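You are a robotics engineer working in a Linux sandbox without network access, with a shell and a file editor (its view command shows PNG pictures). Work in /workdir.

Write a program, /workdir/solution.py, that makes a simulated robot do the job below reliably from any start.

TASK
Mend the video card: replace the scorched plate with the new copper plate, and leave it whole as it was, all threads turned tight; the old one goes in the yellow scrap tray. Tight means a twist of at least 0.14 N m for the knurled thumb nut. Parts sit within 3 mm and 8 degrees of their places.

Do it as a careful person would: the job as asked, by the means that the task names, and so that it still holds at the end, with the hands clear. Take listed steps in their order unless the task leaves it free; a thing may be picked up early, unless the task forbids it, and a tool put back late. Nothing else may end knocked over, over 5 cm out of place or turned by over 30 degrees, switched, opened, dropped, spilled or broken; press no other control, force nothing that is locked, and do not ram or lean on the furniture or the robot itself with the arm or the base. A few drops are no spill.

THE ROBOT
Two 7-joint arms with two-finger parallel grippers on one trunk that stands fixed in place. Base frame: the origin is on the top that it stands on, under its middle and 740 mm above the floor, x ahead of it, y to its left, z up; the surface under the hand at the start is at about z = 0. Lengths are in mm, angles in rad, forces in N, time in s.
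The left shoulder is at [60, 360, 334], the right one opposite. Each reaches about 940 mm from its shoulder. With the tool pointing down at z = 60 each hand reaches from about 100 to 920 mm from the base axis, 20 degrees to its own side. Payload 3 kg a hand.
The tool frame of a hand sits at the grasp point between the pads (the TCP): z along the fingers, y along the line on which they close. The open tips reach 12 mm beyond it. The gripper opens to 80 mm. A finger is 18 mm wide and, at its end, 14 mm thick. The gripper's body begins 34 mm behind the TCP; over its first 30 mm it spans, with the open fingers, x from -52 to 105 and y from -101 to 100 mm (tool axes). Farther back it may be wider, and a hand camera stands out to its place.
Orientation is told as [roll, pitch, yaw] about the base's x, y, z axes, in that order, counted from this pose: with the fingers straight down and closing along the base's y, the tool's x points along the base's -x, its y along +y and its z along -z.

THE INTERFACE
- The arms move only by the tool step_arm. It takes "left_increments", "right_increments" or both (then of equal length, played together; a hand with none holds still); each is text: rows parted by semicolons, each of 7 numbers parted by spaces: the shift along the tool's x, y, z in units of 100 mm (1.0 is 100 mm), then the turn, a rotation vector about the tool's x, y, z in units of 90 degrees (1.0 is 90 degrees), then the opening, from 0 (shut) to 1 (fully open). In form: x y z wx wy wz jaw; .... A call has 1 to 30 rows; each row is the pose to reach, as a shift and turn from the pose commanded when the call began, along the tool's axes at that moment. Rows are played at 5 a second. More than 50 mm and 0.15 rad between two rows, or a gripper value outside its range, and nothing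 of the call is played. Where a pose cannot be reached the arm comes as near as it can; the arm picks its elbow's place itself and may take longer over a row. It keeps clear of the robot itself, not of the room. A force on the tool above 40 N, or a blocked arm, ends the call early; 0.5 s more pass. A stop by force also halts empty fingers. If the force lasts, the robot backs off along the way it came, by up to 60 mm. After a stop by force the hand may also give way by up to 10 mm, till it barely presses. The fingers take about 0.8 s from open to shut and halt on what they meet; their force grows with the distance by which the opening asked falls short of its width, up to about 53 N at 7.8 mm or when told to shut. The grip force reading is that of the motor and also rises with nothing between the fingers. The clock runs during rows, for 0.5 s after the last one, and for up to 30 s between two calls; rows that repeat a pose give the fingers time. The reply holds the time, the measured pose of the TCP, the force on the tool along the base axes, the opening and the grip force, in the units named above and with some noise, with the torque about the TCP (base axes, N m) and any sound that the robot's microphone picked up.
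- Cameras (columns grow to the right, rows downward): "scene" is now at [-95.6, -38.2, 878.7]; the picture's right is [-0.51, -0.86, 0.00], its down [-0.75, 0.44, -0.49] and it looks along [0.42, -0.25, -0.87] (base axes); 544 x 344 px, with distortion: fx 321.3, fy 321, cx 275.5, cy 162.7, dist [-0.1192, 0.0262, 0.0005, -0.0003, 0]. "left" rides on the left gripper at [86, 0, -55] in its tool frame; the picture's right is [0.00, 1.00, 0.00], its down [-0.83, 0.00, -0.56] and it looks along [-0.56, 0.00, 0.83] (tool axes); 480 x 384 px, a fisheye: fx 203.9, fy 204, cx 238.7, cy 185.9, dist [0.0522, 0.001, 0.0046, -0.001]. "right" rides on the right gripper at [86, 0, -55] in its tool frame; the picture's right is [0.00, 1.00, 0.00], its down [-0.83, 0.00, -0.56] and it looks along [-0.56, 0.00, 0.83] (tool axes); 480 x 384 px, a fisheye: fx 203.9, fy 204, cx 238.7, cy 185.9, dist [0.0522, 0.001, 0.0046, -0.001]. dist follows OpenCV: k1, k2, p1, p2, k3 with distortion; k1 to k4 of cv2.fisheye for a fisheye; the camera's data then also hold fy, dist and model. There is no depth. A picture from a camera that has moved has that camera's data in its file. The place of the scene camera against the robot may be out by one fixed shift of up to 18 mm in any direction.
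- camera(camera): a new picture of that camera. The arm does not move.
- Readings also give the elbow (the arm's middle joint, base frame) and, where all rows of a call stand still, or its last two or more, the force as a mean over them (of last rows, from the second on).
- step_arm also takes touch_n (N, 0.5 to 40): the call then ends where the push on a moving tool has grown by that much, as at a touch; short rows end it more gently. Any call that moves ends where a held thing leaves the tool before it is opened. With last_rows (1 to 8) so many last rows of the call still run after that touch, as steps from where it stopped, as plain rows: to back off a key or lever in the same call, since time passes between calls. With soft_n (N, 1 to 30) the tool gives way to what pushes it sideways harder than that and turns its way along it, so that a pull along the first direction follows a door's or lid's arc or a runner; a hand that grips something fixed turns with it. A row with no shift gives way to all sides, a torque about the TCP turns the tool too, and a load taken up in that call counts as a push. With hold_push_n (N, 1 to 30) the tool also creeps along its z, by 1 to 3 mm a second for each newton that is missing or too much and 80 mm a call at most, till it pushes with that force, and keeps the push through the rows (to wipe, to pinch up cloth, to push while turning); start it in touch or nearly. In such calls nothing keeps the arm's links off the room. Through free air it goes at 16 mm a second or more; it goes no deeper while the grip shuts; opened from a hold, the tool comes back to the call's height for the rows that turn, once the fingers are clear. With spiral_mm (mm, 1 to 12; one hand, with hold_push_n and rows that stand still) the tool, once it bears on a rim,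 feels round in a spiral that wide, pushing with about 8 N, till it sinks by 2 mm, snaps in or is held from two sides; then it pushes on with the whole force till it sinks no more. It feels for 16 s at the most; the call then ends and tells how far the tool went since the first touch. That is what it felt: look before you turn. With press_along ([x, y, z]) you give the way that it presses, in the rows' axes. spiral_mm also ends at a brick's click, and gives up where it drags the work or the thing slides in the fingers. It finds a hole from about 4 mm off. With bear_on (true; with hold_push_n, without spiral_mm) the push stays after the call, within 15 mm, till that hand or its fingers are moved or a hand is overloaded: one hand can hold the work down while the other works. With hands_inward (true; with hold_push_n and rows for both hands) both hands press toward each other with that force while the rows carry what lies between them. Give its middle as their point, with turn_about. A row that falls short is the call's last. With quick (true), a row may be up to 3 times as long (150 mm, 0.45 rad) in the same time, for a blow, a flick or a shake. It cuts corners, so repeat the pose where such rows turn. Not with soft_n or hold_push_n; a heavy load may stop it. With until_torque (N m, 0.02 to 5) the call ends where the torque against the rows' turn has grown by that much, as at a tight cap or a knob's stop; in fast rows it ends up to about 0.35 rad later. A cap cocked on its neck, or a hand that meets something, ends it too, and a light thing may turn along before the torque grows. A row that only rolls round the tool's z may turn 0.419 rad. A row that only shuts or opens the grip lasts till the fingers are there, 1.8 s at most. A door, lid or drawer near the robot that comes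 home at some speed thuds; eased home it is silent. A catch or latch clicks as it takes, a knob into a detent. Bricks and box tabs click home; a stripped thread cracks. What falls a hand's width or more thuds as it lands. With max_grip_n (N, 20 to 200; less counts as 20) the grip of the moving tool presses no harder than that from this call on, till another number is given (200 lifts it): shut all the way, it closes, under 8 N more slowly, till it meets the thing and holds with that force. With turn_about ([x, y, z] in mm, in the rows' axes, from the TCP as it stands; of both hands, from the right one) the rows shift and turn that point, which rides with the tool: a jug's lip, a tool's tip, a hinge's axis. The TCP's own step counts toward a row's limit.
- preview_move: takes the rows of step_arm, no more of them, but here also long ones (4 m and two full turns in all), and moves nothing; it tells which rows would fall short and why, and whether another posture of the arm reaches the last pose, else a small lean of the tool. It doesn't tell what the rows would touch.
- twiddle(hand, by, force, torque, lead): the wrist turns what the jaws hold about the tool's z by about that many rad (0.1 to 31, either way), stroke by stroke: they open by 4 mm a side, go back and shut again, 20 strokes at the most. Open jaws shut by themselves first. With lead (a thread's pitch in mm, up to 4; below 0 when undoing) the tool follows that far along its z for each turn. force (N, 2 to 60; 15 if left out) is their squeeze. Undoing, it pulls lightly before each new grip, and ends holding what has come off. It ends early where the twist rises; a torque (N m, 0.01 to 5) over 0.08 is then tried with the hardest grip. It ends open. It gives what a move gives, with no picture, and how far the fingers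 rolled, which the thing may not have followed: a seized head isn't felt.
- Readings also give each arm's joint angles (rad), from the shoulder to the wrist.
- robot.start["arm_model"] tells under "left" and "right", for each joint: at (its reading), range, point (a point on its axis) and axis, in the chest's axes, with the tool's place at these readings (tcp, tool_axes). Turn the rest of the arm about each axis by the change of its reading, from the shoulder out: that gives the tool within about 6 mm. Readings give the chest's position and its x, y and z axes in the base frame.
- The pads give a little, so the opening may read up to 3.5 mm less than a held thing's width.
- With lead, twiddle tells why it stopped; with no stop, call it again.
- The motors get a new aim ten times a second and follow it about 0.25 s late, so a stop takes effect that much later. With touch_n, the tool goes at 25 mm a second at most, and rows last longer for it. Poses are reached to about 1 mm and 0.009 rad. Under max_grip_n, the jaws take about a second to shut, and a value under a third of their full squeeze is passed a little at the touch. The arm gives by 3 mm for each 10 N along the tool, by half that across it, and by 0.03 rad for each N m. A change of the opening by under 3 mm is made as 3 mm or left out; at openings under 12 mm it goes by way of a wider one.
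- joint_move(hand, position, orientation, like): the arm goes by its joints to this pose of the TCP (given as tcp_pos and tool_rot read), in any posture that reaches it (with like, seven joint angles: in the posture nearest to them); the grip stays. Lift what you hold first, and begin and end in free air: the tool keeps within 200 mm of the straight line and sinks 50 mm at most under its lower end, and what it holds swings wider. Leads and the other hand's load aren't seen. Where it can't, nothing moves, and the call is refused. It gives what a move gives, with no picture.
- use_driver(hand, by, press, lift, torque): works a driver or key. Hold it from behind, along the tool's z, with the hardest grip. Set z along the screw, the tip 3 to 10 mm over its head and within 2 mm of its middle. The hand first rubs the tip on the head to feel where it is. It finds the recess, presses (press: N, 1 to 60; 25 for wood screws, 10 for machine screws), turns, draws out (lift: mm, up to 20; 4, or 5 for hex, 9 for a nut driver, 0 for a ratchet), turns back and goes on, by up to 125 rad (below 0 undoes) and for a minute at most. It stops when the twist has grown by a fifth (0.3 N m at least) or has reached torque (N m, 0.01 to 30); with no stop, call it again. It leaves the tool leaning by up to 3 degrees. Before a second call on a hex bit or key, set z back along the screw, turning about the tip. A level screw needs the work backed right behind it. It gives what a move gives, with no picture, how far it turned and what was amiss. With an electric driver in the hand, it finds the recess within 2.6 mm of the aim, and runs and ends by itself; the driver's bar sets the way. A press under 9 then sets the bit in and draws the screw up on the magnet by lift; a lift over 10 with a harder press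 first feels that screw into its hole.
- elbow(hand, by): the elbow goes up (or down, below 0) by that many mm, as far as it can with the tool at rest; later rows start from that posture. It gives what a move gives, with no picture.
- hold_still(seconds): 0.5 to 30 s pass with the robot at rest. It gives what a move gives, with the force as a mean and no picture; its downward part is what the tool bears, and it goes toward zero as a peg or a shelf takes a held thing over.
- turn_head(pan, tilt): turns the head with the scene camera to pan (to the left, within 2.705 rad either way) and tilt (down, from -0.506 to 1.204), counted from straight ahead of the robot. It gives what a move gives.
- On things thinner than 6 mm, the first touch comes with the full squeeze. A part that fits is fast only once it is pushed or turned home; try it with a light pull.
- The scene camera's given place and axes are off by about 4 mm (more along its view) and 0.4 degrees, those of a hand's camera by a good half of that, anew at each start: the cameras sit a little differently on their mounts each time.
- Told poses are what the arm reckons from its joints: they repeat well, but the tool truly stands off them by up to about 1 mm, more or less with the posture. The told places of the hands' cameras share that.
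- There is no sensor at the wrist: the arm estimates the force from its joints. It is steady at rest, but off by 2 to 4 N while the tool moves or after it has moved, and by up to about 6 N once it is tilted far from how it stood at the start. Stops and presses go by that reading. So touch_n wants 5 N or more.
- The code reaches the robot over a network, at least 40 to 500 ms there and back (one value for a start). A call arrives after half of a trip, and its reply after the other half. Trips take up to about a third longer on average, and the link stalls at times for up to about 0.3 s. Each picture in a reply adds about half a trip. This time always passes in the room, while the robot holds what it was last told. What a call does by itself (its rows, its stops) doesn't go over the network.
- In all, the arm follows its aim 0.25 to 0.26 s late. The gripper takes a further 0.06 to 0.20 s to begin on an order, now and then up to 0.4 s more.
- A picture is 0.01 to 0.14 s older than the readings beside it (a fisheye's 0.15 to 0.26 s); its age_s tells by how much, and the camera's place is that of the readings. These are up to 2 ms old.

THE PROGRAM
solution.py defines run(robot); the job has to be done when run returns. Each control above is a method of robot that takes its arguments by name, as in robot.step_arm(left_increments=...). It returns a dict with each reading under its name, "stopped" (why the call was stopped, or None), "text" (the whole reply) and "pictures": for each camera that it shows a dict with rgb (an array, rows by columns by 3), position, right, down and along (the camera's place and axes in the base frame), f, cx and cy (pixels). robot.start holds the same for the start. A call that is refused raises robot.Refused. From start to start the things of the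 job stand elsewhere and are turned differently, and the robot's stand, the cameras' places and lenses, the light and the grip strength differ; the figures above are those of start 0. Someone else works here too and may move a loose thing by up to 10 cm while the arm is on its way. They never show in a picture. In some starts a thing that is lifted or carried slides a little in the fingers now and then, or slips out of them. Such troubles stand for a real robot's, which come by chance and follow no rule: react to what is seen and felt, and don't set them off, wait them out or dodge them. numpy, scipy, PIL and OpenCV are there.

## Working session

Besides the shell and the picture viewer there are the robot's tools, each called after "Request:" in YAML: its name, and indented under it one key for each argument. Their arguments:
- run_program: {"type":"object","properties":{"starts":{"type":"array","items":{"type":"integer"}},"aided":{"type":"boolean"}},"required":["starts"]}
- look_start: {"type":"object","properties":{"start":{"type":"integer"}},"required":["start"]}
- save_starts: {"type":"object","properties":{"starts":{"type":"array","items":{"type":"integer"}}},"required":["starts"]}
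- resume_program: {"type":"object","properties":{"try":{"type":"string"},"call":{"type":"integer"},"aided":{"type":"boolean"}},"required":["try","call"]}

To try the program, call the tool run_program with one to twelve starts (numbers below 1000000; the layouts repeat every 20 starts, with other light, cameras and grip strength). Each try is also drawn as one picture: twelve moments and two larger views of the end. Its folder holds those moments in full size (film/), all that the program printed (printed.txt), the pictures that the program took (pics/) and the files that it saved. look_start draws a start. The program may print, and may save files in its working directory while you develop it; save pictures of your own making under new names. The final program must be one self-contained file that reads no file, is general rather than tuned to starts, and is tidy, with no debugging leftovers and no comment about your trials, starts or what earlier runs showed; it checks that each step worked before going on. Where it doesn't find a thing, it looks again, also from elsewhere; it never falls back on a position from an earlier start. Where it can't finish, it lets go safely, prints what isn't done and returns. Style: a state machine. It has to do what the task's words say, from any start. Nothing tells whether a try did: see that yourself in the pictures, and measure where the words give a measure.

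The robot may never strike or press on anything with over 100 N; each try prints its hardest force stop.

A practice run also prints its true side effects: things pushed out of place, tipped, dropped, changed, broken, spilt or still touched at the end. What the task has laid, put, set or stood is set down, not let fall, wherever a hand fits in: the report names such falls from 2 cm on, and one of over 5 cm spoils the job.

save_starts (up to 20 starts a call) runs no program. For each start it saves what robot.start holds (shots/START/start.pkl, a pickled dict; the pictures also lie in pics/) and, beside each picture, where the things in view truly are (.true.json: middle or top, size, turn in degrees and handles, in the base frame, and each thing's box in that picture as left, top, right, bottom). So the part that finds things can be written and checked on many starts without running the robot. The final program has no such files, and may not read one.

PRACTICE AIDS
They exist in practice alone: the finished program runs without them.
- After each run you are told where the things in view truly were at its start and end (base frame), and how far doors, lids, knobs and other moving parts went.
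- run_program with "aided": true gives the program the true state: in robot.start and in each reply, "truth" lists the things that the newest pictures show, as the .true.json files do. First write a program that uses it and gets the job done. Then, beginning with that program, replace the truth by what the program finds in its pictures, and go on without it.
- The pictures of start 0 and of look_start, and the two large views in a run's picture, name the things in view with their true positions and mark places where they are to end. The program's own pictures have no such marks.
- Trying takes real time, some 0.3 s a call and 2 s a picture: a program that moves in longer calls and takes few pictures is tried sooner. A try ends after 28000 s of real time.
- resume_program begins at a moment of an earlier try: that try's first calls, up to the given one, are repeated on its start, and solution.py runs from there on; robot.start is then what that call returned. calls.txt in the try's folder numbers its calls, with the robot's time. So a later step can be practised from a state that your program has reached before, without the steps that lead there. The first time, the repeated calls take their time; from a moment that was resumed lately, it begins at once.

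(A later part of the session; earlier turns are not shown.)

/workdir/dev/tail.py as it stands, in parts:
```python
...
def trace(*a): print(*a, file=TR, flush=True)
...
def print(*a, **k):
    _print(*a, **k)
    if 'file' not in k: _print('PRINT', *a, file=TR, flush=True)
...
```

Request:
run_program:
  starts: [15,35,6,16,100,1,102,3,104,105,111,113]
  aided: true

```text
start 15: the program ran to its end; ended at 1040 s after 441 calls; force stops 0; side effects: none; picture: runs/033_start15/film.png
truly, at the start (base frame, mm): copper plate middle [219.0, -79.0, 16.0], turned 60.0 degrees; wide heat sink middle [25.0, -124.0, 30.0], turned 45.0 degrees; card fan middle [1.0, -147.0, 42.0], turned 45.0 degrees; card fan middle [48.0, -100.0, 42.0], turned 45.0 degrees; fan shroud middle [25.0, -124.0, 37.0], turned 45.0 degrees; knurled thumb nut middle [-36.0, -185.0, 64.0], turned 45.0 degrees; knurled thumb nut middle [86.0, -63.0, 64.0], turned 45.0 degrees; yellow scrap tray top [143.0, 165.0, 4.0], turned -135.0 degrees
truly, at the end (base frame, mm): copper plate middle [219.0, -79.0, 16.0], turned 60.0 degrees; wide heat sink middle [24.0, -123.0, 30.0], turned 45.0 degrees; card fan middle [1.0, -147.0, 42.0], turned 45.0 degrees; card fan middle [48.0, -100.0, 42.0], turned 45.0 degrees; fan shroud middle [24.0, -123.0, 38.0], turned 45.0 degrees; knurled thumb nut middle [-36.0, -185.0, 64.0], turned -16.0 degrees; knurled thumb nut middle [264.0, -194.0, 12.0], turned 75.0 degrees; yellow scrap tray top [143.0, 165.0, 4.0], turned -135.0 degrees
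Trouble at "undo the thumb nuts": the fingers met something at the second nut.
Trouble at "undo the thumb nuts": the hand was held up at the nut.
Trouble at "undo the thumb nuts": the hand was held up at the nut.
Trouble at "undo the thumb nuts": the fingers met something at the second nut.
Trouble at "undo the thumb nuts": the hand was held up at the nut.
Trouble at "undo the thumb nuts": the hand was held up at the nut.
Trouble at "undo the thumb nuts": the hand was held up at the nut.
Not done: undo the thumb nuts; take the thumb nuts off; take the shroud and the heat sink off; put the scorched plate in the tray; fit the copper plate; put the heat sink and the shroud back; put the thumb nuts back; turn the thumb nuts tight; check the card.
end t1040 calls 441

start 35: the program ran to its end; ended at 2468 s after 1298 calls; force stops 1, the hardest at 92 N; side effects: none; picture: runs/033_start35/film.png
truly, at the start (base frame, mm): copper plate middle [219.0, -79.0, 16.0], turned 60.0 degrees; wide heat sink middle [25.0, -124.0, 30.0], turned 45.0 degrees; card fan middle [1.0, -147.0, 42.0], turned 45.0 degrees; card fan middle [48.0, -100.0, 42.0], turned 45.0 degrees; fan shroud middle [25.0, -124.0, 37.0], turned 45.0 degrees; knurled thumb nut middle [-36.0, -185.0, 64.0], turned 45.0 degrees; knurled thumb nut middle [86.0, -63.0, 64.0], turned 45.0 degrees; yellow scrap tray top [143.0, 165.0, 4.0], turned -135.0 degrees; plate holder middle [239.0, -45.0, 7.0], turned 60.0 degrees
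truly, at the end (base frame, mm): wide heat sink middle [25.0, -124.0, 30.0], turned 45.0 degrees; card fan middle [2.0, -148.0, 42.0], turned 45.0 degrees; card fan middle [48.0, -101.0, 42.0], turned 45.0 degrees; fan shroud middle [26.0, -124.0, 37.0], turned 45.0 degrees; knurled thumb nut middle [-36.0, -185.0, 64.0], turned 30.0 degrees; knurled thumb nut middle [86.0, -63.0, 64.0], turned -52.0 degrees; scorched plate middle [145.0, 164.0, 7.0], turned 45.0 degrees; yellow scrap tray top [143.0, 166.0, 4.0], turned -135.0 degrees
Trouble at "undo the thumb nuts": the fingers met something at the second nut.
Trouble at "undo the thumb nuts": the fingers met something at the second nut.
Trouble at "undo the thumb nuts": the hand was held up at the nut.
Trouble at "undo the thumb nuts": the fingers met something at the second nut.
Trouble at "undo the thumb nuts": the hand was held up at the nut.
Trouble at "fit the copper plate": the copper plate does not go into its place.
The second nut is tight with 0.25 N m.
The first nut is tight with 0.18 N m.
The card is mended.
end t2468 calls 1298

start 6: the program ran to its end; ended at 830 s after 421 calls; force stops 0; side effects: none; picture: runs/033_start6/film.png
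truly, at the start (base frame, mm): copper plate middle [77.0, 213.0, 16.0], turned -127.0 degrees; wide heat sink middle [258.0, 194.0, 30.0], turned -135.0 degrees; card fan middle [281.0, 218.0, 42.0], turned -135.0 degrees; card fan middle [235.0, 171.0, 42.0], turned -135.0 degrees; fan shroud middle [258.0, 194.0, 37.0], turned -135.0 degrees; knurled thumb nut middle [319.0, 255.0, 64.0], turned -135.0 degrees; knurled thumb nut middle [197.0, 134.0, 64.0], turned -135.0 degrees; yellow scrap tray top [140.0, -95.0, 4.0], turned 45.0 degrees; video card leaflet middle [465.0, 48.0, 133.0], turned -136.0 degrees; green keycap middle [583.0, 533.0, 6.0], turned -49.0 degrees; red keycap middle [618.0, 498.0, 6.0], turned -139.0 degrees; purple keycap middle [620.0, 574.0, 6.0], turned -135.0 degrees; orange keycap middle [657.0, 534.0, 6.0], turned -49.0 degrees; white keycap middle [659.0, 462.0, 6.0], turned -128.0 degrees; black keycap middle [659.0, 606.0, 6.0], turned -140.0 degrees; yellow keycap middle [694.0, 495.0, 6.0], turned -129.0 degrees
truly, at the end (base frame, mm): wide heat sink middle [258.0, 195.0, 30.0], turned -135.0 degrees; card fan middle [281.0, 219.0, 42.0], turned -135.0 degrees; card fan middle [234.0, 172.0, 42.0], turned -135.0 degrees; fan shroud middle [258.0, 195.0, 37.0], turned -135.0 degrees; knurled thumb nut middle [319.0, 255.0, 64.0], turned -112.0 degrees; knurled thumb nut middle [197.0, 134.0, 64.0], turned 118.0 degrees; scorched plate middle [139.0, -91.0, 7.0], turned 135.0 degrees; yellow scrap tray top [140.0, -95.0, 4.0], turned 45.0 degrees
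The second nut is tight with 0.25 N m.
The first nut is tight with 0.22 N m.
The card is mended.
end t830 calls 421

start 16: the program ran to its end; ended at 1507 s after 804 calls; force stops 1, the hardest at 50 N; side effects: none; picture: runs/033_start16/film.png
truly, at the start (base frame, mm): copper plate middle [278.0, 55.0, 16.0], turned 20.0 degrees; wide heat sink middle [95.0, -124.0, 30.0], turned 45.0 degrees; card fan middle [72.0, -147.0, 42.0], turned 45.0 degrees; card fan middle [119.0, -100.0, 42.0], turned 45.0 degrees; fan shroud middle [95.0, -124.0, 37.0], turned 45.0 degrees; knurled thumb nut middle [35.0, -185.0, 64.0], turned 45.0 degrees; knurled thumb nut middle [156.0, -63.0, 64.0], turned 45.0 degrees; yellow scrap tray top [214.0, 166.0, 4.0], turned -135.0 degrees; plate holder middle [314.0, 68.0, 7.0], turned 20.0 degrees
truly, at the end (base frame, mm): wide heat sink middle [96.0, -125.0, 30.0], turned 45.0 degrees; card fan middle [72.0, -148.0, 42.0], turned 45.0 degrees; card fan middle [119.0, -102.0, 42.0], turned 45.0 degrees; fan shroud middle [96.0, -125.0, 37.0], turned 45.0 degrees; knurled thumb nut middle [35.0, -185.0, 64.0], turned -63.0 degrees; knurled thumb nut middle [156.0, -63.0, 64.0], turned -100.0 degrees; scorched plate middle [214.0, 164.0, 7.0], turned 45.0 degrees; yellow scrap tray top [214.0, 166.0, 4.0], turned -135.0 degrees
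Trouble at "undo the thumb nuts": the arm found no way.
The second nut is tight with 0.20 N m.
Trouble at "put the thumb nuts back": the first nut is not where it was.
The first nut is tight with 0.21 N m.
The card is mended.
end t1507 calls 804

start 100: the program ran to its end; ended at 1229 s after 553 calls; force stops 0; side effects: none; picture: runs/033_start100/film.png
truly, at the start (base frame, mm): copper plate middle [193.0, -496.0, 16.0], turned -67.0 degrees; wide heat sink middle [245.0, -280.0, 30.0], turned -90.0 degrees; card fan middle [245.0, -247.0, 42.0], turned -90.0 degrees; card fan middle [245.0, -313.0, 42.0], turned -90.0 degrees; fan shroud middle [245.0, -280.0, 37.0], turned -90.0 degrees; knurled thumb nut middle [245.0, -194.0, 64.0], turned -90.0 degrees; knurled thumb nut middle [245.0, -366.0, 64.0], turned -90.0 degrees; yellow scrap tray top [366.0, -568.0, 4.0], turned 90.0 degrees; video card leaflet middle [575.0, -270.0, 133.0], turned -100.0 degrees; yellow scrap tray middle [366.0, -568.0, 12.0], turned -90.0 degrees; plate holder middle [209.0, -532.0, 7.0], turned -67.0 degrees; white keycap middle [339.0, 192.0, 6.0], turned -83.0 degrees; yellow keycap middle [341.0, 241.0, 6.0], turned -84.0 degrees; red keycap middle [285.0, 189.0, 6.0], turned -94.0 degrees
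truly, at the end (base frame, mm): wide heat sink middle [244.0, -280.0, 30.0], turned -90.0 degrees; card fan middle [245.0, -248.0, 42.0], turned -90.0 degrees; card fan middle [244.0, -313.0, 42.0], turned -90.0 degrees; fan shroud middle [245.0, -280.0, 37.0], turned -90.0 degrees; knurled thumb nut middle [245.0, -194.0, 64.0], turned -32.0 degrees; knurled thumb nut middle [245.0, -366.0, 64.0], turned 152.0 degrees; scorched plate middle [366.0, -568.0, 7.0], turned -90.0 degrees; yellow scrap tray top [366.0, -568.0, 4.0], turned 90.0 degrees
Trouble at "fit the copper plate": the copper plate slid in the fingers.
The second nut is tight with 0.23 N m.
The first nut is tight with 0.24 N m.
The card is mended.
end t1229 calls 553

start 1: the program ran to its end; ended at 1042 s after 470 calls; force stops 0; side effects: none; picture: runs/033_start1/film.png
truly, at the start (base frame, mm): copper plate middle [211.0, -490.0, 16.0], turned -105.0 degrees; wide heat sink middle [245.0, -280.0, 30.0], turned -90.0 degrees; card fan middle [245.0, -247.0, 42.0], turned -90.0 degrees; card fan middle [245.0, -313.0, 42.0], turned -90.0 degrees; fan shroud middle [245.0, -280.0, 37.0], turned -90.0 degrees; knurled thumb nut middle [245.0, -194.0, 64.0], turned -90.0 degrees; knurled thumb nut middle [245.0, -366.0, 64.0], turned -90.0 degrees; yellow scrap tray top [366.0, -568.0, 4.0], turned 90.0 degrees; video card leaflet middle [540.0, -227.0, 133.0], turned -98.0 degrees; yellow scrap tray middle [366.0, -568.0, 12.0], turned -90.0 degrees; plate holder middle [201.0, -527.0, 7.0], turned -105.0 degrees; white keycap middle [339.0, 192.0, 6.0], turned -83.0 degrees; red keycap middle [285.0, 189.0, 6.0], turned -94.0 degrees; yellow keycap middle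 [341.0, 241.0, 6.0], turned -84.0 degrees
truly, at the end (base frame, mm): wide heat sink middle [244.0, -279.0, 30.0], turned -90.0 degrees; card fan middle [245.0, -246.0, 42.0], turned -90.0 degrees; card fan middle [245.0, -312.0, 42.0], turned -90.0 degrees; fan shroud middle [204.0, -237.0, 29.0], turned -105.0 degrees; knurled thumb nut middle [334.0, -130.0, 12.0], turned -37.0 degrees; knurled thumb nut middle [319.0, -463.0, 12.0], turned -45.0 degrees; scorched plate middle [363.0, -568.0, 7.0], turned -90.0 degrees; yellow scrap tray top [366.0, -568.0, 4.0], turned 90.0 degrees
Trouble at "put the heat sink and the shroud back": the shroud slipped out of the fingers.
Trouble at "put the heat sink and the shroud back": the fingers met something at the shroud.
Trouble at "put the heat sink and the shroud back": the fingers met something at the shroud.
Trouble at "put the heat sink and the shroud back": the fingers met something at the shroud.
Trouble at "put the heat sink and the shroud back": the arm found no way.
Trouble at "put things right after a trouble": the fingers met something at the shroud.
Trouble at "put the heat sink and the shroud back": the arm found no way.
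Not done: put the heat sink and the shroud back; put the thumb nuts back; turn the thumb nuts tight; check the card.
end t1042 calls 470

start 102: the program ran to its end; ended at 1310 s after 541 calls; force stops 0; side effects: none; picture: runs/033_start102/film.png
truly, at the start (base frame, mm): copper plate middle [218.0, -487.0, 16.0], turned -87.0 degrees; wide heat sink middle [245.0, -280.0, 30.0], turned -90.0 degrees; card fan middle [245.0, -247.0, 42.0], turned -90.0 degrees; card fan middle [245.0, -313.0, 42.0], turned -90.0 degrees; fan shroud middle [245.0, -280.0, 37.0], turned -90.0 degrees; knurled thumb nut middle [245.0, -194.0, 64.0], turned -90.0 degrees; knurled thumb nut middle [245.0, -366.0, 64.0], turned -90.0 degrees; yellow scrap tray top [366.0, -568.0, 4.0], turned 90.0 degrees; video card leaflet middle [576.0, -216.0, 133.0], turned -107.0 degrees; yellow scrap tray middle [366.0, -568.0, 12.0], turned -90.0 degrees; white keycap middle [339.0, 192.0, 6.0], turned -83.0 degrees; plate holder middle [219.0, -526.0, 7.0], turned -87.0 degrees; red keycap middle [285.0, 189.0, 6.0], turned -94.0 degrees; yellow keycap middle [341.0, 241.0, 6.0], turned -84.0 degrees; green keycap middle [235.0, 190.0, 6.0], turned -4.0 degrees; orange keycap middle [287.0, 242.0, 6.0], turned -4.0 degrees
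truly, at the end (base frame, mm): wide heat sink middle [245.0, -280.0, 30.0], turned -91.0 degrees; card fan middle [246.0, -247.0, 42.0], turned -91.0 degrees; card fan middle [245.0, -313.0, 42.0], turned -91.0 degrees; fan shroud middle [245.0, -279.0, 37.0], turned -91.0 degrees; knurled thumb nut middle [245.0, -194.0, 64.0], turned -61.0 degrees; knurled thumb nut middle [245.0, -366.0, 64.0], turned 87.0 degrees; scorched plate middle [366.0, -569.0, 7.0], turned -90.0 degrees; yellow scrap tray top [366.0, -568.0, 4.0], turned 90.0 degrees
Trouble at "take the shroud and the heat sink off": the shroud slipped out of the fingers.
The second nut is tight with 0.33 N m.
The first nut is tight with 0.20 N m.
The card is mended.
end t1310 calls 541

start 3: the program ran to its end; ended at 1773 s after 766 calls; force stops 0; side effects: none; picture: runs/033_start3/film.png
truly, at the start (base frame, mm): copper plate middle [219.0, -485.0, 16.0], turned -101.0 degrees; wide heat sink middle [245.0, -280.0, 30.0], turned -90.0 degrees; card fan middle [245.0, -247.0, 42.0], turned -90.0 degrees; card fan middle [245.0, -313.0, 42.0], turned -90.0 degrees; fan shroud middle [245.0, -280.0, 37.0], turned -90.0 degrees; knurled thumb nut middle [245.0, -194.0, 64.0], turned -90.0 degrees; knurled thumb nut middle [245.0, -366.0, 64.0], turned -90.0 degrees; yellow scrap tray top [366.0, -568.0, 4.0], turned 90.0 degrees; yellow scrap tray middle [366.0, -568.0, 12.0], turned -90.0 degrees; video card leaflet middle [553.0, -391.0, 133.0], turned -95.0 degrees; plate holder middle [211.0, -523.0, 7.0], turned -101.0 degrees
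truly, at the end (base frame, mm): wide heat sink middle [245.0, -280.0, 30.0], turned -90.0 degrees; card fan middle [245.0, -248.0, 42.0], turned -90.0 degrees; card fan middle [245.0, -314.0, 42.0], turned -90.0 degrees; fan shroud middle [245.0, -280.0, 37.0], turned -90.0 degrees; knurled thumb nut middle [245.0, -194.0, 64.0], turned -36.0 degrees; knurled thumb nut middle [245.0, -366.0, 64.0], turned 132.0 degrees; scorched plate middle [366.0, -568.0, 7.0], turned -45.0 degrees; yellow scrap tray top [366.0, -568.0, 4.0], turned 90.0 degrees
Trouble at "fit the copper plate": the copper plate slipped out of the fingers.
Trouble at "fit the copper plate": the copper plate slipped out of the fingers.
The second nut is tight with 0.23 N m.
Trouble at "put the thumb nuts back": the first nut slipped out of the fingers.
Trouble at "put the thumb nuts back": the arm found no way.
Trouble at "put the thumb nuts back": the arm found no way.
The first nut is tight with 0.33 N m.
The card is mended.
end t1773 calls 766

start 104: the program ran to its end; ended at 976 s after 457 calls; force stops 0; side effects: none; picture: runs/033_start104/film.png
truly, at the start (base frame, mm): copper plate middle [104.0, 174.0, 16.0], turned -163.0 degrees; wide heat sink middle [258.0, 194.0, 30.0], turned -135.0 degrees; card fan middle [281.0, 218.0, 42.0], turned -135.0 degrees; card fan middle [235.0, 171.0, 42.0], turned -135.0 degrees; fan shroud middle [258.0, 194.0, 37.0], turned -135.0 degrees; knurled thumb nut middle [319.0, 255.0, 64.0], turned -135.0 degrees; knurled thumb nut middle [197.0, 134.0, 64.0], turned -135.0 degrees; yellow scrap tray top [140.0, -95.0, 4.0], turned 45.0 degrees; video card leaflet middle [454.0, 43.0, 133.0], turned -154.0 degrees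; green keycap middle [584.0, 533.0, 6.0], turned -49.0 degrees; purple keycap middle [621.0, 574.0, 6.0], turned -135.0 degrees; red keycap middle [618.0, 498.0, 6.0], turned -139.0 degrees; orange keycap middle [657.0, 534.0, 6.0], turned -49.0 degrees; black keycap middle [659.0, 606.0, 6.0], turned -140.0 degrees; white keycap middle [659.0, 462.0, 6.0], turned -128.0 degrees; blue keycap middle [694.0, 571.0, 6.0], turned -137.0 degrees
truly, at the end (base frame, mm): wide heat sink middle [258.0, 194.0, 30.0], turned -136.0 degrees; card fan middle [281.0, 218.0, 42.0], turned -136.0 degrees; card fan middle [235.0, 171.0, 42.0], turned -135.0 degrees; fan shroud middle [259.0, 195.0, 38.0], turned -135.0 degrees; knurled thumb nut middle [331.0, 356.0, 9.0], turned -122.0 degrees; knurled thumb nut middle [428.0, 321.0, 12.0], turned 143.0 degrees; scorched plate middle [141.0, -95.0, 7.0], turned 0.0 degrees; yellow scrap tray top [140.0, -95.0, 4.0], turned 45.0 degrees
Trouble at "put the thumb nuts back": the second nut is not where it was.
Trouble at "put the thumb nuts back": the arm found no way.
Trouble at "put the thumb nuts back": the arm found no way.
Trouble at "put the thumb nuts back": the arm found no way.
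Trouble at "put the thumb nuts back": the arm found no way.
Trouble at "put the thumb nuts back": the arm found no way.
Trouble at "put the thumb nuts back": the arm found no way.
Not done: put the thumb nuts back; turn the thumb nuts tight; check the card.
end t976 calls 457

start 105: the program ran to its end; ended at 1132 s after 480 calls; force stops 6, the hardest at 82 N; side effects: none; picture: runs/033_start105/film.png
truly, at the start (base frame, mm): copper plate middle [92.0, -108.0, 16.0], turned -87.0 degrees; wide heat sink middle [195.0, 70.0, 30.0], turned -90.0 degrees; card fan middle [195.0, 103.0, 42.0], turned -90.0 degrees; card fan middle [195.0, 37.0, 42.0], turned -90.0 degrees; fan shroud middle [195.0, 70.0, 37.0], turned -90.0 degrees; knurled thumb nut middle [195.0, 156.0, 64.0], turned -90.0 degrees; knurled thumb nut middle [195.0, -16.0, 64.0], turned -90.0 degrees; yellow scrap tray top [316.0, -218.0, 4.0], turned 90.0 degrees; video card leaflet middle [548.0, 100.0, 133.0], turned -81.0 degrees; yellow scrap tray middle [316.0, -218.0, 12.0], turned -90.0 degrees; screen care kit leaflet middle [901.0, 60.0, 133.0], turned 90.0 degrees
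truly, at the end (base frame, mm): wide heat sink middle [194.0, 71.0, 30.0], turned -90.0 degrees; card fan middle [194.0, 103.0, 42.0], turned -90.0 degrees; card fan middle [194.0, 38.0, 42.0], turned -90.0 degrees; fan shroud middle [194.0, 70.0, 37.0], turned -90.0 degrees; knurled thumb nut middle [195.0, 156.0, 64.0], turned 169.0 degrees; knurled thumb nut middle [195.0, -16.0, 64.0], turned 54.0 degrees; scorched plate middle [314.0, -218.0, 7.0], turned -90.0 degrees; yellow scrap tray top [316.0, -218.0, 4.0], turned 90.0 degrees; shortcut keypad middle [195.0, 770.0, 15.0], turned -90.0 degrees
Trouble at "take the thumb nuts off": the first nut was held up on its way.
Trouble at "put things right after a trouble": the first nut was held up on its way.
Trouble at "put things right after a trouble": the first nut was held up on its way.
Trouble at "put things right after a trouble": the first nut was held up on its way.
Trouble at "put things right after a trouble": the first nut was held up on its way.
Trouble at "put things right after a trouble": the first nut slipped out of the fingers.
The second nut is tight with 0.24 N m.
The first nut is tight with 0.26 N m.
The card is mended.
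end t1132 calls 480

start 111: the program ran to its end; ended at 1506 s after 621 calls; force stops 0; side effects: none; picture: runs/033_start111/film.png
truly, at the start (base frame, mm): copper plate middle [142.0, -541.0, 16.0], turned -72.0 degrees; wide heat sink middle [245.0, -380.0, 30.0], turned -90.0 degrees; card fan middle [245.0, -347.0, 42.0], turned -90.0 degrees; card fan middle [245.0, -413.0, 42.0], turned -90.0 degrees; fan shroud middle [245.0, -380.0, 37.0], turned -90.0 degrees; knurled thumb nut middle [245.0, -294.0, 64.0], turned -90.0 degrees; knurled thumb nut middle [245.0, -466.0, 64.0], turned -90.0 degrees; yellow scrap tray top [366.0, -668.0, 4.0], turned 90.0 degrees; plate holder middle [154.0, -578.0, 7.0], turned -72.0 degrees; video card leaflet middle [530.0, -334.0, 133.0], turned -79.0 degrees; white keycap middle [339.0, 92.0, 6.0], turned -83.0 degrees; yellow scrap tray middle [366.0, -668.0, 12.0], turned -90.0 degrees; yellow keycap middle [341.0, 141.0, 6.0], turned -84.0 degrees; red keycap middle [285.0, 89.0, 6.0], turned -94.0 degrees
truly, at the end (base frame, mm): wide heat sink middle [245.0, -381.0, 30.0], turned -90.0 degrees; card fan middle [245.0, -348.0, 42.0], turned -90.0 degrees; card fan middle [245.0, -414.0, 42.0], turned -90.0 degrees; fan shroud middle [244.0, -380.0, 37.0], turned -90.0 degrees; knurled thumb nut middle [245.0, -294.0, 64.0], turned 169.0 degrees; knurled thumb nut middle [245.0, -466.0, 64.0], turned 141.0 degrees; scorched plate middle [363.0, -668.0, 7.0], turned -90.0 degrees; yellow scrap tray top [366.0, -668.0, 4.0], turned 90.0 degrees
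The second nut is tight with 0.33 N m.
The first nut is tight with 0.27 N m.
The card is mended.
end t1506 calls 621

start 113: the program ran to its end; ended at 1743 s after 845 calls; force stops 0; side effects: none; picture: runs/033_start113/film.png
truly, at the start (base frame, mm): copper plate middle [145.0, -585.0, 16.0], turned -118.0 degrees; wide heat sink middle [245.0, -380.0, 30.0], turned -90.0 degrees; card fan middle [245.0, -347.0, 42.0], turned -90.0 degrees; card fan middle [245.0, -413.0, 42.0], turned -90.0 degrees; fan shroud middle [245.0, -380.0, 37.0], turned -90.0 degrees; knurled thumb nut middle [245.0, -294.0, 64.0], turned -90.0 degrees; knurled thumb nut middle [245.0, -466.0, 64.0], turned -90.0 degrees; yellow scrap tray top [366.0, -668.0, 4.0], turned 90.0 degrees; video card leaflet middle [442.0, -350.0, 133.0], turned -76.0 degrees; plate holder middle [127.0, -620.0, 7.0], turned -118.0 degrees; white keycap middle [339.0, 92.0, 6.0], turned -83.0 degrees
truly, at the end (base frame, mm): wide heat sink middle [245.0, -380.0, 30.0], turned -90.0 degrees; card fan middle [244.0, -347.0, 42.0], turned -90.0 degrees; card fan middle [245.0, -413.0, 42.0], turned -90.0 degrees; fan shroud middle [245.0, -380.0, 37.0], turned -90.0 degrees; knurled thumb nut middle [245.0, -294.0, 64.0], turned -65.0 degrees; knurled thumb nut middle [245.0, -466.0, 64.0], turned -160.0 degrees; scorched plate middle [369.0, -663.0, 7.0], turned 180.0 degrees; yellow scrap tray top [366.0, -668.0, 4.0], turned 90.0 degrees
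Trouble at "fit the copper plate": the copper plate is not where it was.
Trouble at "fit the copper plate": the copper plate does not go into its place.
Trouble at "put the heat sink and the shroud back": the heat sink does not go into its place.
Trouble at "put the thumb nuts back": the second nut slipped out of the fingers.
The second nut is tight with 0.52 N m.
The first nut is tight with 0.29 N m.
The card is mended.
end t1743 calls 845
```

```bash
cd /workdir; grep -c "practice drop" runs/033_*/trace.txt; cat dev/tr.py | head -30; grep -n -E "^==|PRINT" runs/033_start105/trace.txt | head -24
```

```text
runs/033_start1/trace.txt:1
runs/033_start100/trace.txt:0
runs/033_start102/trace.txt:0
runs/033_start104/trace.txt:0
runs/033_start105/trace.txt:0
runs/033_start111/trace.txt:0
runs/033_start113/trace.txt:0
runs/033_start15/trace.txt:0
runs/033_start16/trace.txt:0
runs/033_start3/trace.txt:1
runs/033_start35/trace.txt:0
runs/033_start6/trace.txt:0
import sys,re
# tr.py RUN [from] : compact trace
L=open(f'/workdir/runs/{sys.argv[1]}/trace.txt').read().split('\n'); out=[]; last=None
a=int(sys.argv[2]) if len(sys.argv)>2 else 0; b=int(sys.argv[3]) if len(sys.argv)>3 else len(L)
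for i,l in enumerate(L):
    if not a<=i+1<=b: continue
    if l.startswith('=='): out.append('\n%d %s'%(i+1,l[3:].replace(' nut','').replace('right','r').replace('left','l')))
    elif l.startswith('PRINT'): out.append(' !'+re.sub(r'Trouble at "[^"]*": ','',l[6:]))
    elif l.startswith('  slide'): out.append(' slide%s'%l.split()[1])
    elif l.startswith('  insert'): out.append(' insert %s %s'%(l.split()[1],l.split()[3]))
    elif l.startswith('  plans 0'): out.append(' noplan')
    elif ' preview' in l: out.append(' short')
    elif ' picture' in l:
        t=re.findall(r'nut \[([^\]]*)\] y(\S*) t(\d+)',l); t=['(%s y%s t%s)'%(c.replace('.0','').replace(' ',''),y.replace('.0',''),k) for c,y,k in t if not (c.endswith('64.0') and k=='0')]
        if t and t!=last: out.append(' p%s%s'%(l.split()[2],''.join(t))); last=t
    elif re.match(r'  fit \S+ 1 ',l): m=re.match(r'  fit (\S+) 1 \[([^\]]*)\] (q\S+)',l); v=[float(x) for x in m.group(2).split()]; out.append(' %s[%.1f %.1f %.1f]%s'%(m.group(1)[0],*v[:3],m.group(3)))
    elif 'force on the tool' in l and 'touch_n' not in l: out.append(' FORCE@%d'%(i+1))
print(''.join(out))
1:== SURVEY None right t0
49:== UNDO_NUT first nut left t64
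84:== PARK_NUT first nut left t159
89:PRINT Trouble at "take the thumb nuts off": the first nut was held up on its way.
90:== RECOVER first nut left t166
93:PRINT Trouble at "put things right after a trouble": the first nut was held up on its way.
94:== RECOVER first nut left t168
97:PRINT Trouble at "put things right after a trouble": the first nut was held up on its way.
98:== RECOVER first nut left t170
101:PRINT Trouble at "put things right after a trouble": the first nut was held up on its way.
102:== RECOVER first nut left t172
105:PRINT Trouble at "put things right after a trouble": the first nut was held up on its way.
106:== RECOVER first nut left t174
109:PRINT Trouble at "put things right after a trouble": the first nut slipped out of the fingers.
110:== RECOVER first nut left t177
420:== UNDO_NUT first nut left t200
436:== PARK_NUT first nut left t251
445:== UNDO_NUT second nut left t266
484:== PARK_NUT second nut left t377
493:== PARK_COOLER shroud left t392
517:== PARK_COOLER heat sink left t433
541:== SCRAP_OLD_PLATE scorched plate left t471
569:== FIT_NEW_PLATE copper plate left t514
601:== SEAT_COOLER heat sink left t557
```

```bash
cd /workdir; sed -n 49,112p runs/033_start105/trace.txt | cut -c1-330; sed -n 420,444p runs/033_start105/trace.txt | cut -c1-260
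```

```text
== UNDO_NUT first nut left t64
  plans 75 2.2s [ 0.25  0.05  0.96  2.73 -0.11  0.38 -1.97] slack 15.0
   #40 t71 l joint_move  [190.5, 24.2, 123.4] [-0.012, 0.022, -1.648] F [-1.1, -0.1, 1.3] Mz -0.08 w 79.9 [ 0.21 -0.16  1.07  2.83  0.34  0.44 -0.69] dev 0.03 
   #41 t74 l joint_move  [194.2, -15.7, 115.4] [-0.002, 0.002, 3.007] F [-0.8, -0.9, 0.7] Mz -0.02 w 79.9 [ 0.26  0.05  0.94  2.73 -0.11  0.39 -1.97] dev 0.02 
   #43 t76 l rows3  [194.2, -15.6, 109.8] [-0.002, 0.002, 3.007] F [-1.6, -0.1, 1.8] Mz 0.05 w 37.9 [ 0.27  0.08  0.92  2.73 -0.18  0.37 -1.92]  
   #44 picture 9 nut [195.0, 156.0, 64.0] y-90.0 t0; nut [195.0, -16.0, 64.0] y-90.0 t0
  fit NUT 1 [194.14 -15.96  76.     0.    -0.   -90.17] q1.00 moved [-0.13 -0.08  0.   -0.    0.   -0.  ]
   #45 t77 l rows1  [194.0, -16.5, 98.0] [-0.002, 0.002, 3.007] F [-1.9, 0.0, 1.6] Mz -0.07 w 37.9 [ 0.31  0.14  0.85  2.72 -0.32  0.35 -1.82]  
   #46 t80 l rows9 {'touch_n': 7} [194.2, -15.8, 68.1] [-0.002, 0.002, 3.007] F [-1.6, 0.9, 0.6] Mz 0.15 w 37.9 [ 0.45  0.26  0.66  2.68 -0.58  0.29 -1.63]  
   #47 t82 l rows1 {'max_grip_n': 20} [194.2, -15.8, 68.1] [-0.002, 0.002, 3.007] F [-0.8, 1.3, 0.6] Mz 0.11 w 19.7 [ 0.45  0.26  0.66  2.68 -0.58  0.29 -1.63]  
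   #48 t86 l rows12 {'max_grip_n': 200} [195.6, -15.4, 68.6] [0.0, 0.0, 0.661] F [3.7, 2.7, 1.1] Mz 0.08 w 19.7 [ 1.23  0.19 -0.01  2.71  0.    0.24  1.88]  
   #49 t90 l rows12  [195.0, -16.0, 68.6] [-0.002, 0.0, 3.002] F [-2.6, 0.3, 1.9] Mz 0.14 w 31.7 [ 0.39  0.27  0.7   2.68 -0.61  0.31 -1.61]  
   #50 t92 l rows1 {'max_grip_n': 20} [195.1, -15.8, 68.4] [-0.002, 0.0, 3.007] F [-2.2, 0.1, 2.4] Mz 0.13 w 19.7 [ 0.39  0.27  0.7   2.68 -0.61  0.31 -1.61]  
   #51 t95 l rows12 {'max_grip_n': 200} [194.9, -15.9, 69.0] [0.0, 0.0, 0.655] F [-2.6, -1.2, 1.5] Mz 0.02 w 19.7 [ 1.19  0.19  0.03  2.71 -0.03  0.24  1.9 ]  
   #52 t98 l rows12  [195.3, -16.0, 69.0] [0.0, -0.002, 3.0] F [-2.7, 1.1, 0.6] Mz -0.09 w 31.7 [ 0.39  0.27  0.7   2.68 -0.6   0.31 -1.62]  
   #53 t102 l rows12 {'max_grip_n': 32} [194.9, -16.0, 69.3] [0.0, -0.003, 0.651] F [-1.0, 0.0, 1.2] Mz -0.04 w 19.7 [ 1.2   0.18  0.02  2.71 -0.03  0.24  1.9 ]  
   #54 t106 l rows12  [195.3, -16.3, 69.2] [0.002, 0.003, 3.0] F [-1.7, -0.3, 1.1] Mz 0.12 w 31.7 [ 0.41  0.27  0.69  2.68 -0.6   0.3  -1.62]  
   #55 t110 l rows12 {'max_grip_n': 32} [194.8, -16.1, 69.4] [0.0, 0.002, 0.655] F [-1.8, -0.1, 1.4] Mz 0.18 w 19.7 [ 1.19  0.18  0.03  2.71 -0.02  0.24  1.89]  
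   #56 t113 l rows12  [194.8, -16.3, 69.4] [-0.003, 0.0, 2.999] F [-1.4, -0.7, 0.2] Mz 0.19 w 31.7 [ 0.41  0.26  0.69  2.68 -0.59  0.31 -1.63]  
   #57 t117 l rows12 {'max_grip_n': 32} [195.1, -15.9, 69.7] [-0.001, -0.003, 0.654] F [-2.9, 1.3, 0.2] Mz 0.19 w 19.7 [ 1.21  0.18  0.01  2.72 -0.02  0.24  1.9 ]  
   #58 t121 l rows12  [195.0, -16.2, 69.8] [-0.002, 0.002, 2.998] F [-2.4, 1.6, 0.5] Mz 0.09 w 31.7 [ 0.42  0.26  0.68  2.68 -0.58  0.3  -1.64]  
   #59 t125 l rows12 {'max_grip_n': 32} [195.0, -16.1, 70.3] [0.0, 0.0, 0.651] F [-2.7, 0.4, 0.9] Mz -0.08 w 19.7 [ 1.2   0.18  0.03  2.71 -0.02  0.24  1.89]  
   #60 t129 l rows12  [195.1, -16.2, 70.3] [-0.002, 0.0, 3.002] F [-1.3, 0.8, 0.4] Mz 0.01 w 31.7 [ 0.42  0.26  0.68  2.68 -0.57  0.3  -1.64]  
   #61 t132 l rows12 {'max_grip_n': 32} [194.9, -16.2, 70.7] [-0.002, -0.001, 0.655] F [-1.0, 0.1, 0.8] Mz -0.01 w 19.7 [ 1.2   0.18  0.02  2.72 -0.02  0.24  1.9 ]  
   #62 t136 l rows12  [194.7, -16.0, 71.0] [-0.002, 0.005, 3.004] F [-1.8, 0.2, 1.9] Mz -0.02 w 31.7 [ 0.43  0.25  0.68  2.69 -0.57  0.3  -1.64]  
   #63 t140 l rows12 {'max_grip_n': 32} [195.0, -15.8, 71.2] [-0.001, 0.002, 0.653] F [-0.6, -0.6, 1.3] Mz 0.0 w 19.7 [ 1.19  0.18  0.04  2.72 -0.02  0.24  1.89]  
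   #64 t144 l rows12  [194.8, -16.3, 70.8] [-0.004, 0.0, 3.002] F [-1.2, -0.5, 2.0] Mz -0.1 w 31.7 [ 0.42  0.26  0.69  2.68 -0.56  0.3  -1.65]  
   #65 t147 l rows12 {'max_grip_n': 32} [194.9, -15.9, 71.2] [-0.002, -0.002, 0.653] F [-2.9, -0.2, -1.2] Mz 0.24 w 19.7 [ 1.19  0.18  0.03  2.72 -0.04  0.25  1.91]  
   #66 t151 l rows12  [194.4, -16.1, 71.7] [-0.002, 0.005, 2.999] F [-0.5, -1.0, 1.6] Mz 0.14 w 31.7 [ 0.42  0.25  0.69  2.69 -0.57  0.3  -1.64]  
   #67 t155 l rows12 {'max_grip_n': 32} [195.3, -16.0, 71.8] [-0.003, 0.002, 0.651] F [-2.1, -0.3, 0.0] Mz -0.06 w 19.7 [ 1.18  0.18  0.04  2.72 -0.03  0.24  1.9 ]  
   #68 t157 l rows6 {'touch_n': 12} [195.3, -16.0, 76.7] [-0.003, 0.002, 0.65] F [-2.1, 0.3, 0.1] Mz -0.05 w 19.7 [ 1.17  0.16  0.04  2.72 -0.02  0.26  1.89]  
   #69 t159 l rows5 {'touch_n': 14, 'max_grip_n': 200} [195.1, -15.9, 92.2] [-0.003, 0.002, 0.65] F [-0.4, 0.0, 0.3] Mz 0.11 w 17.3 [ 1.17  0.1   0.05  2.73 -0.02  0.3   1.89]  
   #70 picture 10 nut [195.0, 156.0, 64.0] y-90.0 t0; nut [195.0, -16.0, 68.0] y15.0 t0
  fit NUT 1 [195.11 -16.82  93.41  -0.43   0.7  134.74] q0.25 moved [-0.66  0.64 -6.79  0.24  0.37 -0.  ]
  slide inf [  0.     0.    -8.   135.33 118.68   0.  ]
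== PARK_NUT first nut left t159
  plans 62 1.0s [ 1.08 -0.13  0.07  2.89 -0.1   0.52 -0.33] slack 21.7
  plans 111 2.3s [-0.06 -0.68  1.49  2.87  1.19  0.74  1.91] slack 9.0
  plans 3 0.1s [ 1.17  0.1   0.05  2.73 -0.02  0.3   1.89] slack 29.3
   #72 t166 l rows13  [196.2, -15.5, 90.8] [0.03, 0.002, 0.616] F [-3.5, 2.0, 1.6] Mz 0.19 w 17.3 [1.16 0.11 0.06 2.71 0.   0.35 1.83]  stops so far: 1, the hardest at 47 N | stopped in row 4 (left hand): the force on the tool passed its limit at 47 N (the readings are from after the stop); the commanded pose is now the measured
PRINT Trouble at "take the thumb nuts off": the first nut was held up on its way.
== RECOVER first nut left t166
  plans 3 0.1s [1.16 0.11 0.06 2.71 0.   0.35 1.83] slack 36.7
   #74 t168 l rows16  [197.5, -15.0, 90.3] [0.054, 0.005, 0.623] F [-2.9, 0.8, 0.8] Mz 0.16 w 17.5 [1.15 0.12 0.07 2.69 0.03 0.38 1.81]  stops so far: 2, the hardest at 48 N | stopped in row 4 (left hand): the force on the tool passed its limit at 48 N (the readings are from after the stop); the commanded pose is now the measure
PRINT Trouble at "put things right after a trouble": the first nut was held up on its way.
== RECOVER first nut left t168
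  plans 4 0.1s [1.15 0.12 0.07 2.69 0.03 0.38 1.81] slack 45.3
   #76 t170 l rows16  [198.3, -14.9, 90.4] [0.078, 0.011, 0.594] F [-4.6, 2.1, 0.9] Mz 0.16 w 17.5 [1.13 0.12 0.08 2.68 0.04 0.41 1.76]  stops so far: 3, the hardest at 48 N | stopped in row 4 (left hand): the force on the tool passed its limit at 47 N (the readings are from after the stop); the commanded pose is now the measure
PRINT Trouble at "put things right after a trouble": the first nut was held up on its way.
== RECOVER first nut left t170
  plans 4 0.1s [1.13 0.12 0.08 2.68 0.04 0.41 1.76] slack 37.3
   #78 t172 l rows16  [199.5, -14.2, 90.3] [0.097, 0.01, 0.601] F [-3.7, 0.8, 0.9] Mz 0.18 w 17.3 [1.13 0.13 0.08 2.67 0.05 0.44 1.76]  stops so far: 4, the hardest at 48 N | stopped in row 4 (left hand): the force on the tool passed its limit at 48 N (the readings are from after the stop); the commanded pose is now the measured
PRINT Trouble at "put things right after a trouble": the first nut was held up on its way.
== RECOVER first nut left t172
  plans 5 0.1s [1.13 0.13 0.08 2.67 0.05 0.44 1.76] slack 55.5
   #80 t174 l rows15  [199.4, -14.7, 90.3] [0.122, -0.005, 0.574] F [-2.9, 3.8, 0.4] Mz 0.12 w 17.5 [1.13 0.13 0.08 2.64 0.02 0.48 1.76]  stops so far: 5, the hardest at 48 N | stopped in row 3 (left hand): the force on the tool passed its limit at 48 N (the readings are from after the stop); the commanded pose is now the measur
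PRINT Trouble at "put things right after a trouble": the first nut was held up on its way.
== RECOVER first nut left t174
  plans 3 0.1s [1.13 0.13 0.08 2.64 0.02 0.48 1.76] slack 47.7
   #82 t177 l rows11  [199.3, -21.9, 92.9] [0.124, -0.012, 0.555] F [4.6, -7.3, 11.3] Mz 0.23 w 0.0 [1.13 0.14 0.08 2.62 0.   0.5  1.77]  stops so far: 6, the hardest at 82 N | stopped in row 4 (left hand): the force on the tool passed its limit at 82 N (the readings are from after the stop); the commanded pose is now the measur
PRINT Trouble at "put things right after a trouble": the first nut slipped out of the fingers.
== RECOVER first nut left t177
   #83 t179 l rows3  [197.9, -20.8, 93.4] [0.124, -0.012, 0.553] F [-0.2, 0.1, 0.4] Mz 0.19 w 28.1 [1.13 0.14 0.08 2.63 0.   0.5  1.77]  stops so far: 6, the hardest at 82 N
   #84 t180 l rows2  [198.1, -19.6, 112.9] [0.136, -0.01, 0.553] F [-1.5, 0.5, -0.3] Mz 0.01 w 28.1 [1.13 0.08 0.09 2.62 0.02 0.57 1.76]  stops so far: 6, the hardest at 82 N
== UNDO_NUT first nut left t200
  plans 82 4.2s [ 0.04  0.08  1.15  2.73 -0.18  0.39 -3.49] slack 16.9
   #98 t232 l joint_move  [204.5, -16.1, 131.9] [-0.038, -0.003, 2.337] F [-2.2, 0.4, 1.7] Mz 0.11 w 79.4 [ 1.2  -0.01  0.    2.71 -0.08  0.47 -2.67] dev 0.39 stops so far: 6, the hardest at 82 N
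   #99 t234 l joint_move  [201.3, -12.6, 118.1] [-0.03, -0.028, 1.888] F [-1.2, 0.0, 0.7] Mz -0.02 w 79.4 [ 0.42  0.03  0.78  2.72 -0.13  0.43 -3.08] dev 0.01 stops so far: 6, the hardest at 82 N
   #100 t236 l joint_move  [194.0, -16.1, 115.0] [-0.001, 0.002, 1.438] F [-0.7, 0.3, 1.1] Mz 0.05 w 79.4 [ 0.03  0.08  1.16  2.73 -0.19  0.39 -3.48] dev 0.01 stops so far: 6, the hardest at 82 N
   #102 t238 l rows3  [194.2, -16.1, 115.0] [-0.001, 0.002, 1.44] F [-1.0, 0.2, 1.1] Mz 0.04 w 38.4 [ 0.03  0.08  1.16  2.73 -0.19  0.39 -3.48]  stops so far: 6, the hardest at 82 N
   #103 picture 15 nut [195.0, 156.0, 64.0] y-90.0 t0; nut [195.0, -16.0, 68.0] y5.0 t0
  fit NUT 1 [194.53 -15.78  80.94   0.    -0.   -90.17] q0.91 moved [-0.31  0.31  0.   -0.   -0.   -0.  ]
   #104 t240 l rows1  [194.2, -16.5, 102.8] [-0.001, 0.002, 1.44] F [-2.8, 0.7, 0.8] Mz 0.14 w 38.4 [ 0.11  0.15  1.03  2.72 -0.38  0.37 -3.34]  stops so far: 6, the hardest at 82 N
   #105 t243 l rows9 {'touch_n': 7} [193.9, -15.9, 72.9] [-0.001, 0.002, 1.44] F [-1.1, 0.6, 2.0] Mz 0.17 w 38.4 [ 0.3   0.28  0.79  2.68 -0.65  0.33 -3.15]  stops so far: 6, the hardest at 82 N
   #106 t247 l rows12 {'max_grip_n': 32} [194.6, -15.6, 73.1] [-0.004, -0.004, -0.914] F [1.3, 0.1, 0.5] Mz 0.26 w 19.2 [ 1.03  0.17  0.17  2.72 -0.11  0.25  0.39]  stops so far: 6, the hardest at 82 N
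   #107 t249 l rows6 {'touch_n': 12} [194.4, -15.5, 77.4] [-0.004, -0.002, -0.918] F [-0.6, 0.0, -0.5] Mz 0.35 w 19.2 [ 1.02  0.16  0.18  2.72 -0.1   0.26  0.38]  stops so far: 6, the hardest at 82 N
   #108 t251 l rows4 {'touch_n': 14, 'max_grip_n': 200} [194.5, -15.5, 92.2] [-0.004, -0.002, -0.918] F [-1.6, 1.0, -1.0] Mz 0.02 w 19.2 [ 1.01  0.11  0.2   2.73 -0.06  0.31  0.35]  stops so far: 6, the hardest at 82 N
   #109 picture 16 nut [195.0, 156.0, 64.0] y-90.0 t0; nut [194.0, -15.0, 88.0] y-126.0 t0
  fit NUT 1 [194.41 -15.92 100.16   0.06   0.31 134.9 ] q0.95 moved [-0.24  0.4  -0.04  0.   -0.03  0.  ]
  slide 0.28 [   0.      0.     -8.   -179.61   11.77   -0.  ]
== PARK_NUT first nut left t251
  plans 3 0.1s [ 1.01  0.11  0.2   2.73 -0.06  0.31  0.35] slack 24.5
   #111 t256 l rows16  [373.9, -95.8, 54.0] [0.0, 0.0, -1.182] F [-1.4, -0.1, 1.0] Mz 0.15 w 19.2 [ 0.84  0.51  0.12  2.19 -0.13  0.45 -0.13]  stops so far: 6, the hardest at 82 N
   #112 t259 l rows6 {'touch_n': 6} [373.6, -95.9, 25.8] [0.0, 0.0, -1.182] F [-0.7, 0.3, 1.7] Mz 0.03 w 19.2 [ 0.85  0.58  0.1   2.17 -0.14  0.4  -0.11]  stops so far: 6, the hardest at 82 N
   #113 t261 l rows11 {'touch_n': 6} [373.6, -95.6, 16.6] [0.0, 0.0, -1.182] F [-2.2, -1.4, 2.5] Mz -0.05 w 19.2 [ 0.85  0.6   0.1   2.16 -0.15  0.39 -0.11]  stops so far: 6, the hardest at 82 N | stopped in row 7 (left hand): the force on the tool changed by 
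   #114 t263 l rows3  [373.6, -95.6, 16.6] [0.0, 0.0, -1.182] F [-1.9, -1.4, 2.0] Mz -0.04 w 38.2 [ 0.85  0.6   0.1   2.16 -0.15  0.39 -0.11]  stops so far: 6, the hardest at 82 N
   #115 t266 l rows12  [373.8, -96.1, 115.1] [0.0, 0.0, -1.182] F [-2.2, 0.9, 1.4] Mz 0.07 w 38.2 [ 0.81  0.36  0.15  2.21 -0.1   0.57 -0.14]  stops so far: 6, the hardest at 82 N
   #116 picture 17 nut [195.0, 156.0, 64.0] y-90.0 t0; nut [374.0, -95.0, 12.0] y-140.0 t0
  fit NUT 1 [373.13 -95.94  24.     0.    -0.   119.78] q1.00 moved [-0.06  0.57  0.   -0.   -0.   -0.  ]
```

```bash
cd /workdir; python3 - <<'EOF'
import glob,re
for f in sorted(glob.glob('runs/033_*/trace.txt')+glob.glob('runs/029_*/trace.txt')):
    out=[];cur=None
    for l in open(f):
        if l.startswith('=='):
            cur=None
            if 'UNDO' in l: cur=dict(s=0,t=[],z0=None); out.append(cur)
        elif cur is not None and ' rows' in l:
            m=re.search(r"\[([-\d.]+), ([-\d.]+), ([-\d.]+)\] .* F \[([^\]]*)\]",l); z=float(m[3])
            if "'touch_n': 7" in l: cur['z0']=z
            if 'max_grip_n' in l and 'touch' not in l and 'rows1 ' not in l: cur['s']+=1; cur['z']=z
            if "'touch_n': 12" in l: cur['t'].append('%d:%.1f%s'%(cur['s'],cur['z']-cur['z0'],'X' if 'stopped' in l else ''))
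    print(f.split('/')[1],[c['t'] for c in out])
EOF
grep -n "hardest at 92" runs/033_start35/trace.txt | head -1 | cut -c1-400;  grep -n "hardest at 50" runs/033_start16/trace.txt | head -1 | cut -c1-400
```

```text
029_start40 [['23:4.2X', '24:3.9'], ['10:3.9']]
029_start41 [['23:4.2X', '24:4.5'], ['11:4.0']]
029_start44 [['10:3.3'], ['10:3.6']]
029_start45 [['10:3.9'], ['10:4.0']]
029_start51 [['23:4.3X', '24:4.4'], ['23:5.2X', '24:4.3X', '25:4.8']]
029_start53 [['16:5.2'], ['23:4.4X', '24:4.3X', '25:4.4']]
029_start54 [['23:4.2X', '24:4.8X', '25:4.4'], ['23:5.0X', '24:5.0X', '25:4.7']]
029_start56 [['23:4.8X', '24:4.7X', '25:4.9'], [], ['46:4.9X', '47:4.8X', '48:5.1']]
029_start57 [['16:4.5'], ['23:4.8X', '24:4.4X', '25:4.5']]
029_start58 [['23:5.0X', '24:4.5X', '25:4.8'], ['23:4.8X', '24:4.5X', '25:4.2']]
029_start59 [['10:4.0']]
033_start1 [['23:4.6X', '24:4.5'], ['10:4.5']]
033_start100 [['23:4.6X', '24:4.3'], ['10:4.0']]
033_start102 [['23:4.7X', '24:4.7'], ['10:4.9']]
033_start104 [['12:6.1'], ['10:4.0']]
033_start105 [['10:3.7'], ['1:0.2'], ['10:3.3']]
033_start111 [['16:5.3'], ['23:4.2X', '24:4.5X', '25:4.1']]
033_start113 [['23:3.9X', '24:4.4'], ['23:4.6X', '24:4.2X', '25:4.2']]
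033_start15 [['46:5.0X', '47:4.1X', '48:4.4X', '49:4.8'], [], [], [], [], [], [], []]
033_start16 [['23:4.3X', '24:4.5'], [], ['46:3.9X', '47:3.6X', '48:3.4']]
033_start3 [['23:4.9X', '24:4.5'], ['10:3.8']]
033_start35 [['46:4.0X', '47:4.3X', '48:3.9X', '49:4.5'], [], [], [], [], [], ['41:4.1X', '42:4.5X', '43:4.2']]
033_start6 [['10:3.8'], ['10:3.9']]
1828:   #641 t1299 r rows3 {'hold_push_n': 5.0, 'spiral_mm': 3} [31.6, -130.0, 32.0] [-0.005, 0.0, -0.784] F [-0.9, -0.7, 1.3] Mz -0.08 w 39.0 [-1.38 -0.3   2.8   2.77 -2.26 -0.13 -1.8 ]  the right tool went since the first touch: [-1.1, 0.1, 0.1] | stops so far: 13, the hardest at 92 N | stopped in row 3 (right hand): the force on the tool passed its limit at 92 N (the readings are from after the
59:   #47 t68 r rows1 {'max_grip_n': 20} [156.8, -63.5, 70.3] [-0.002, -0.202, 2.223] F [0.2, -0.5, 1.6] Mz 0.07 w 19.6 [-0.25 -0.46  1.76  2.87  1.58  0.57 -2.19]  stops so far: 1, the hardest at 50 N | stopped in row 1 (right hand): the force on the tool passed its limit at 50 N (the readings are from after the stop); the commanded pose is now the measured one
```

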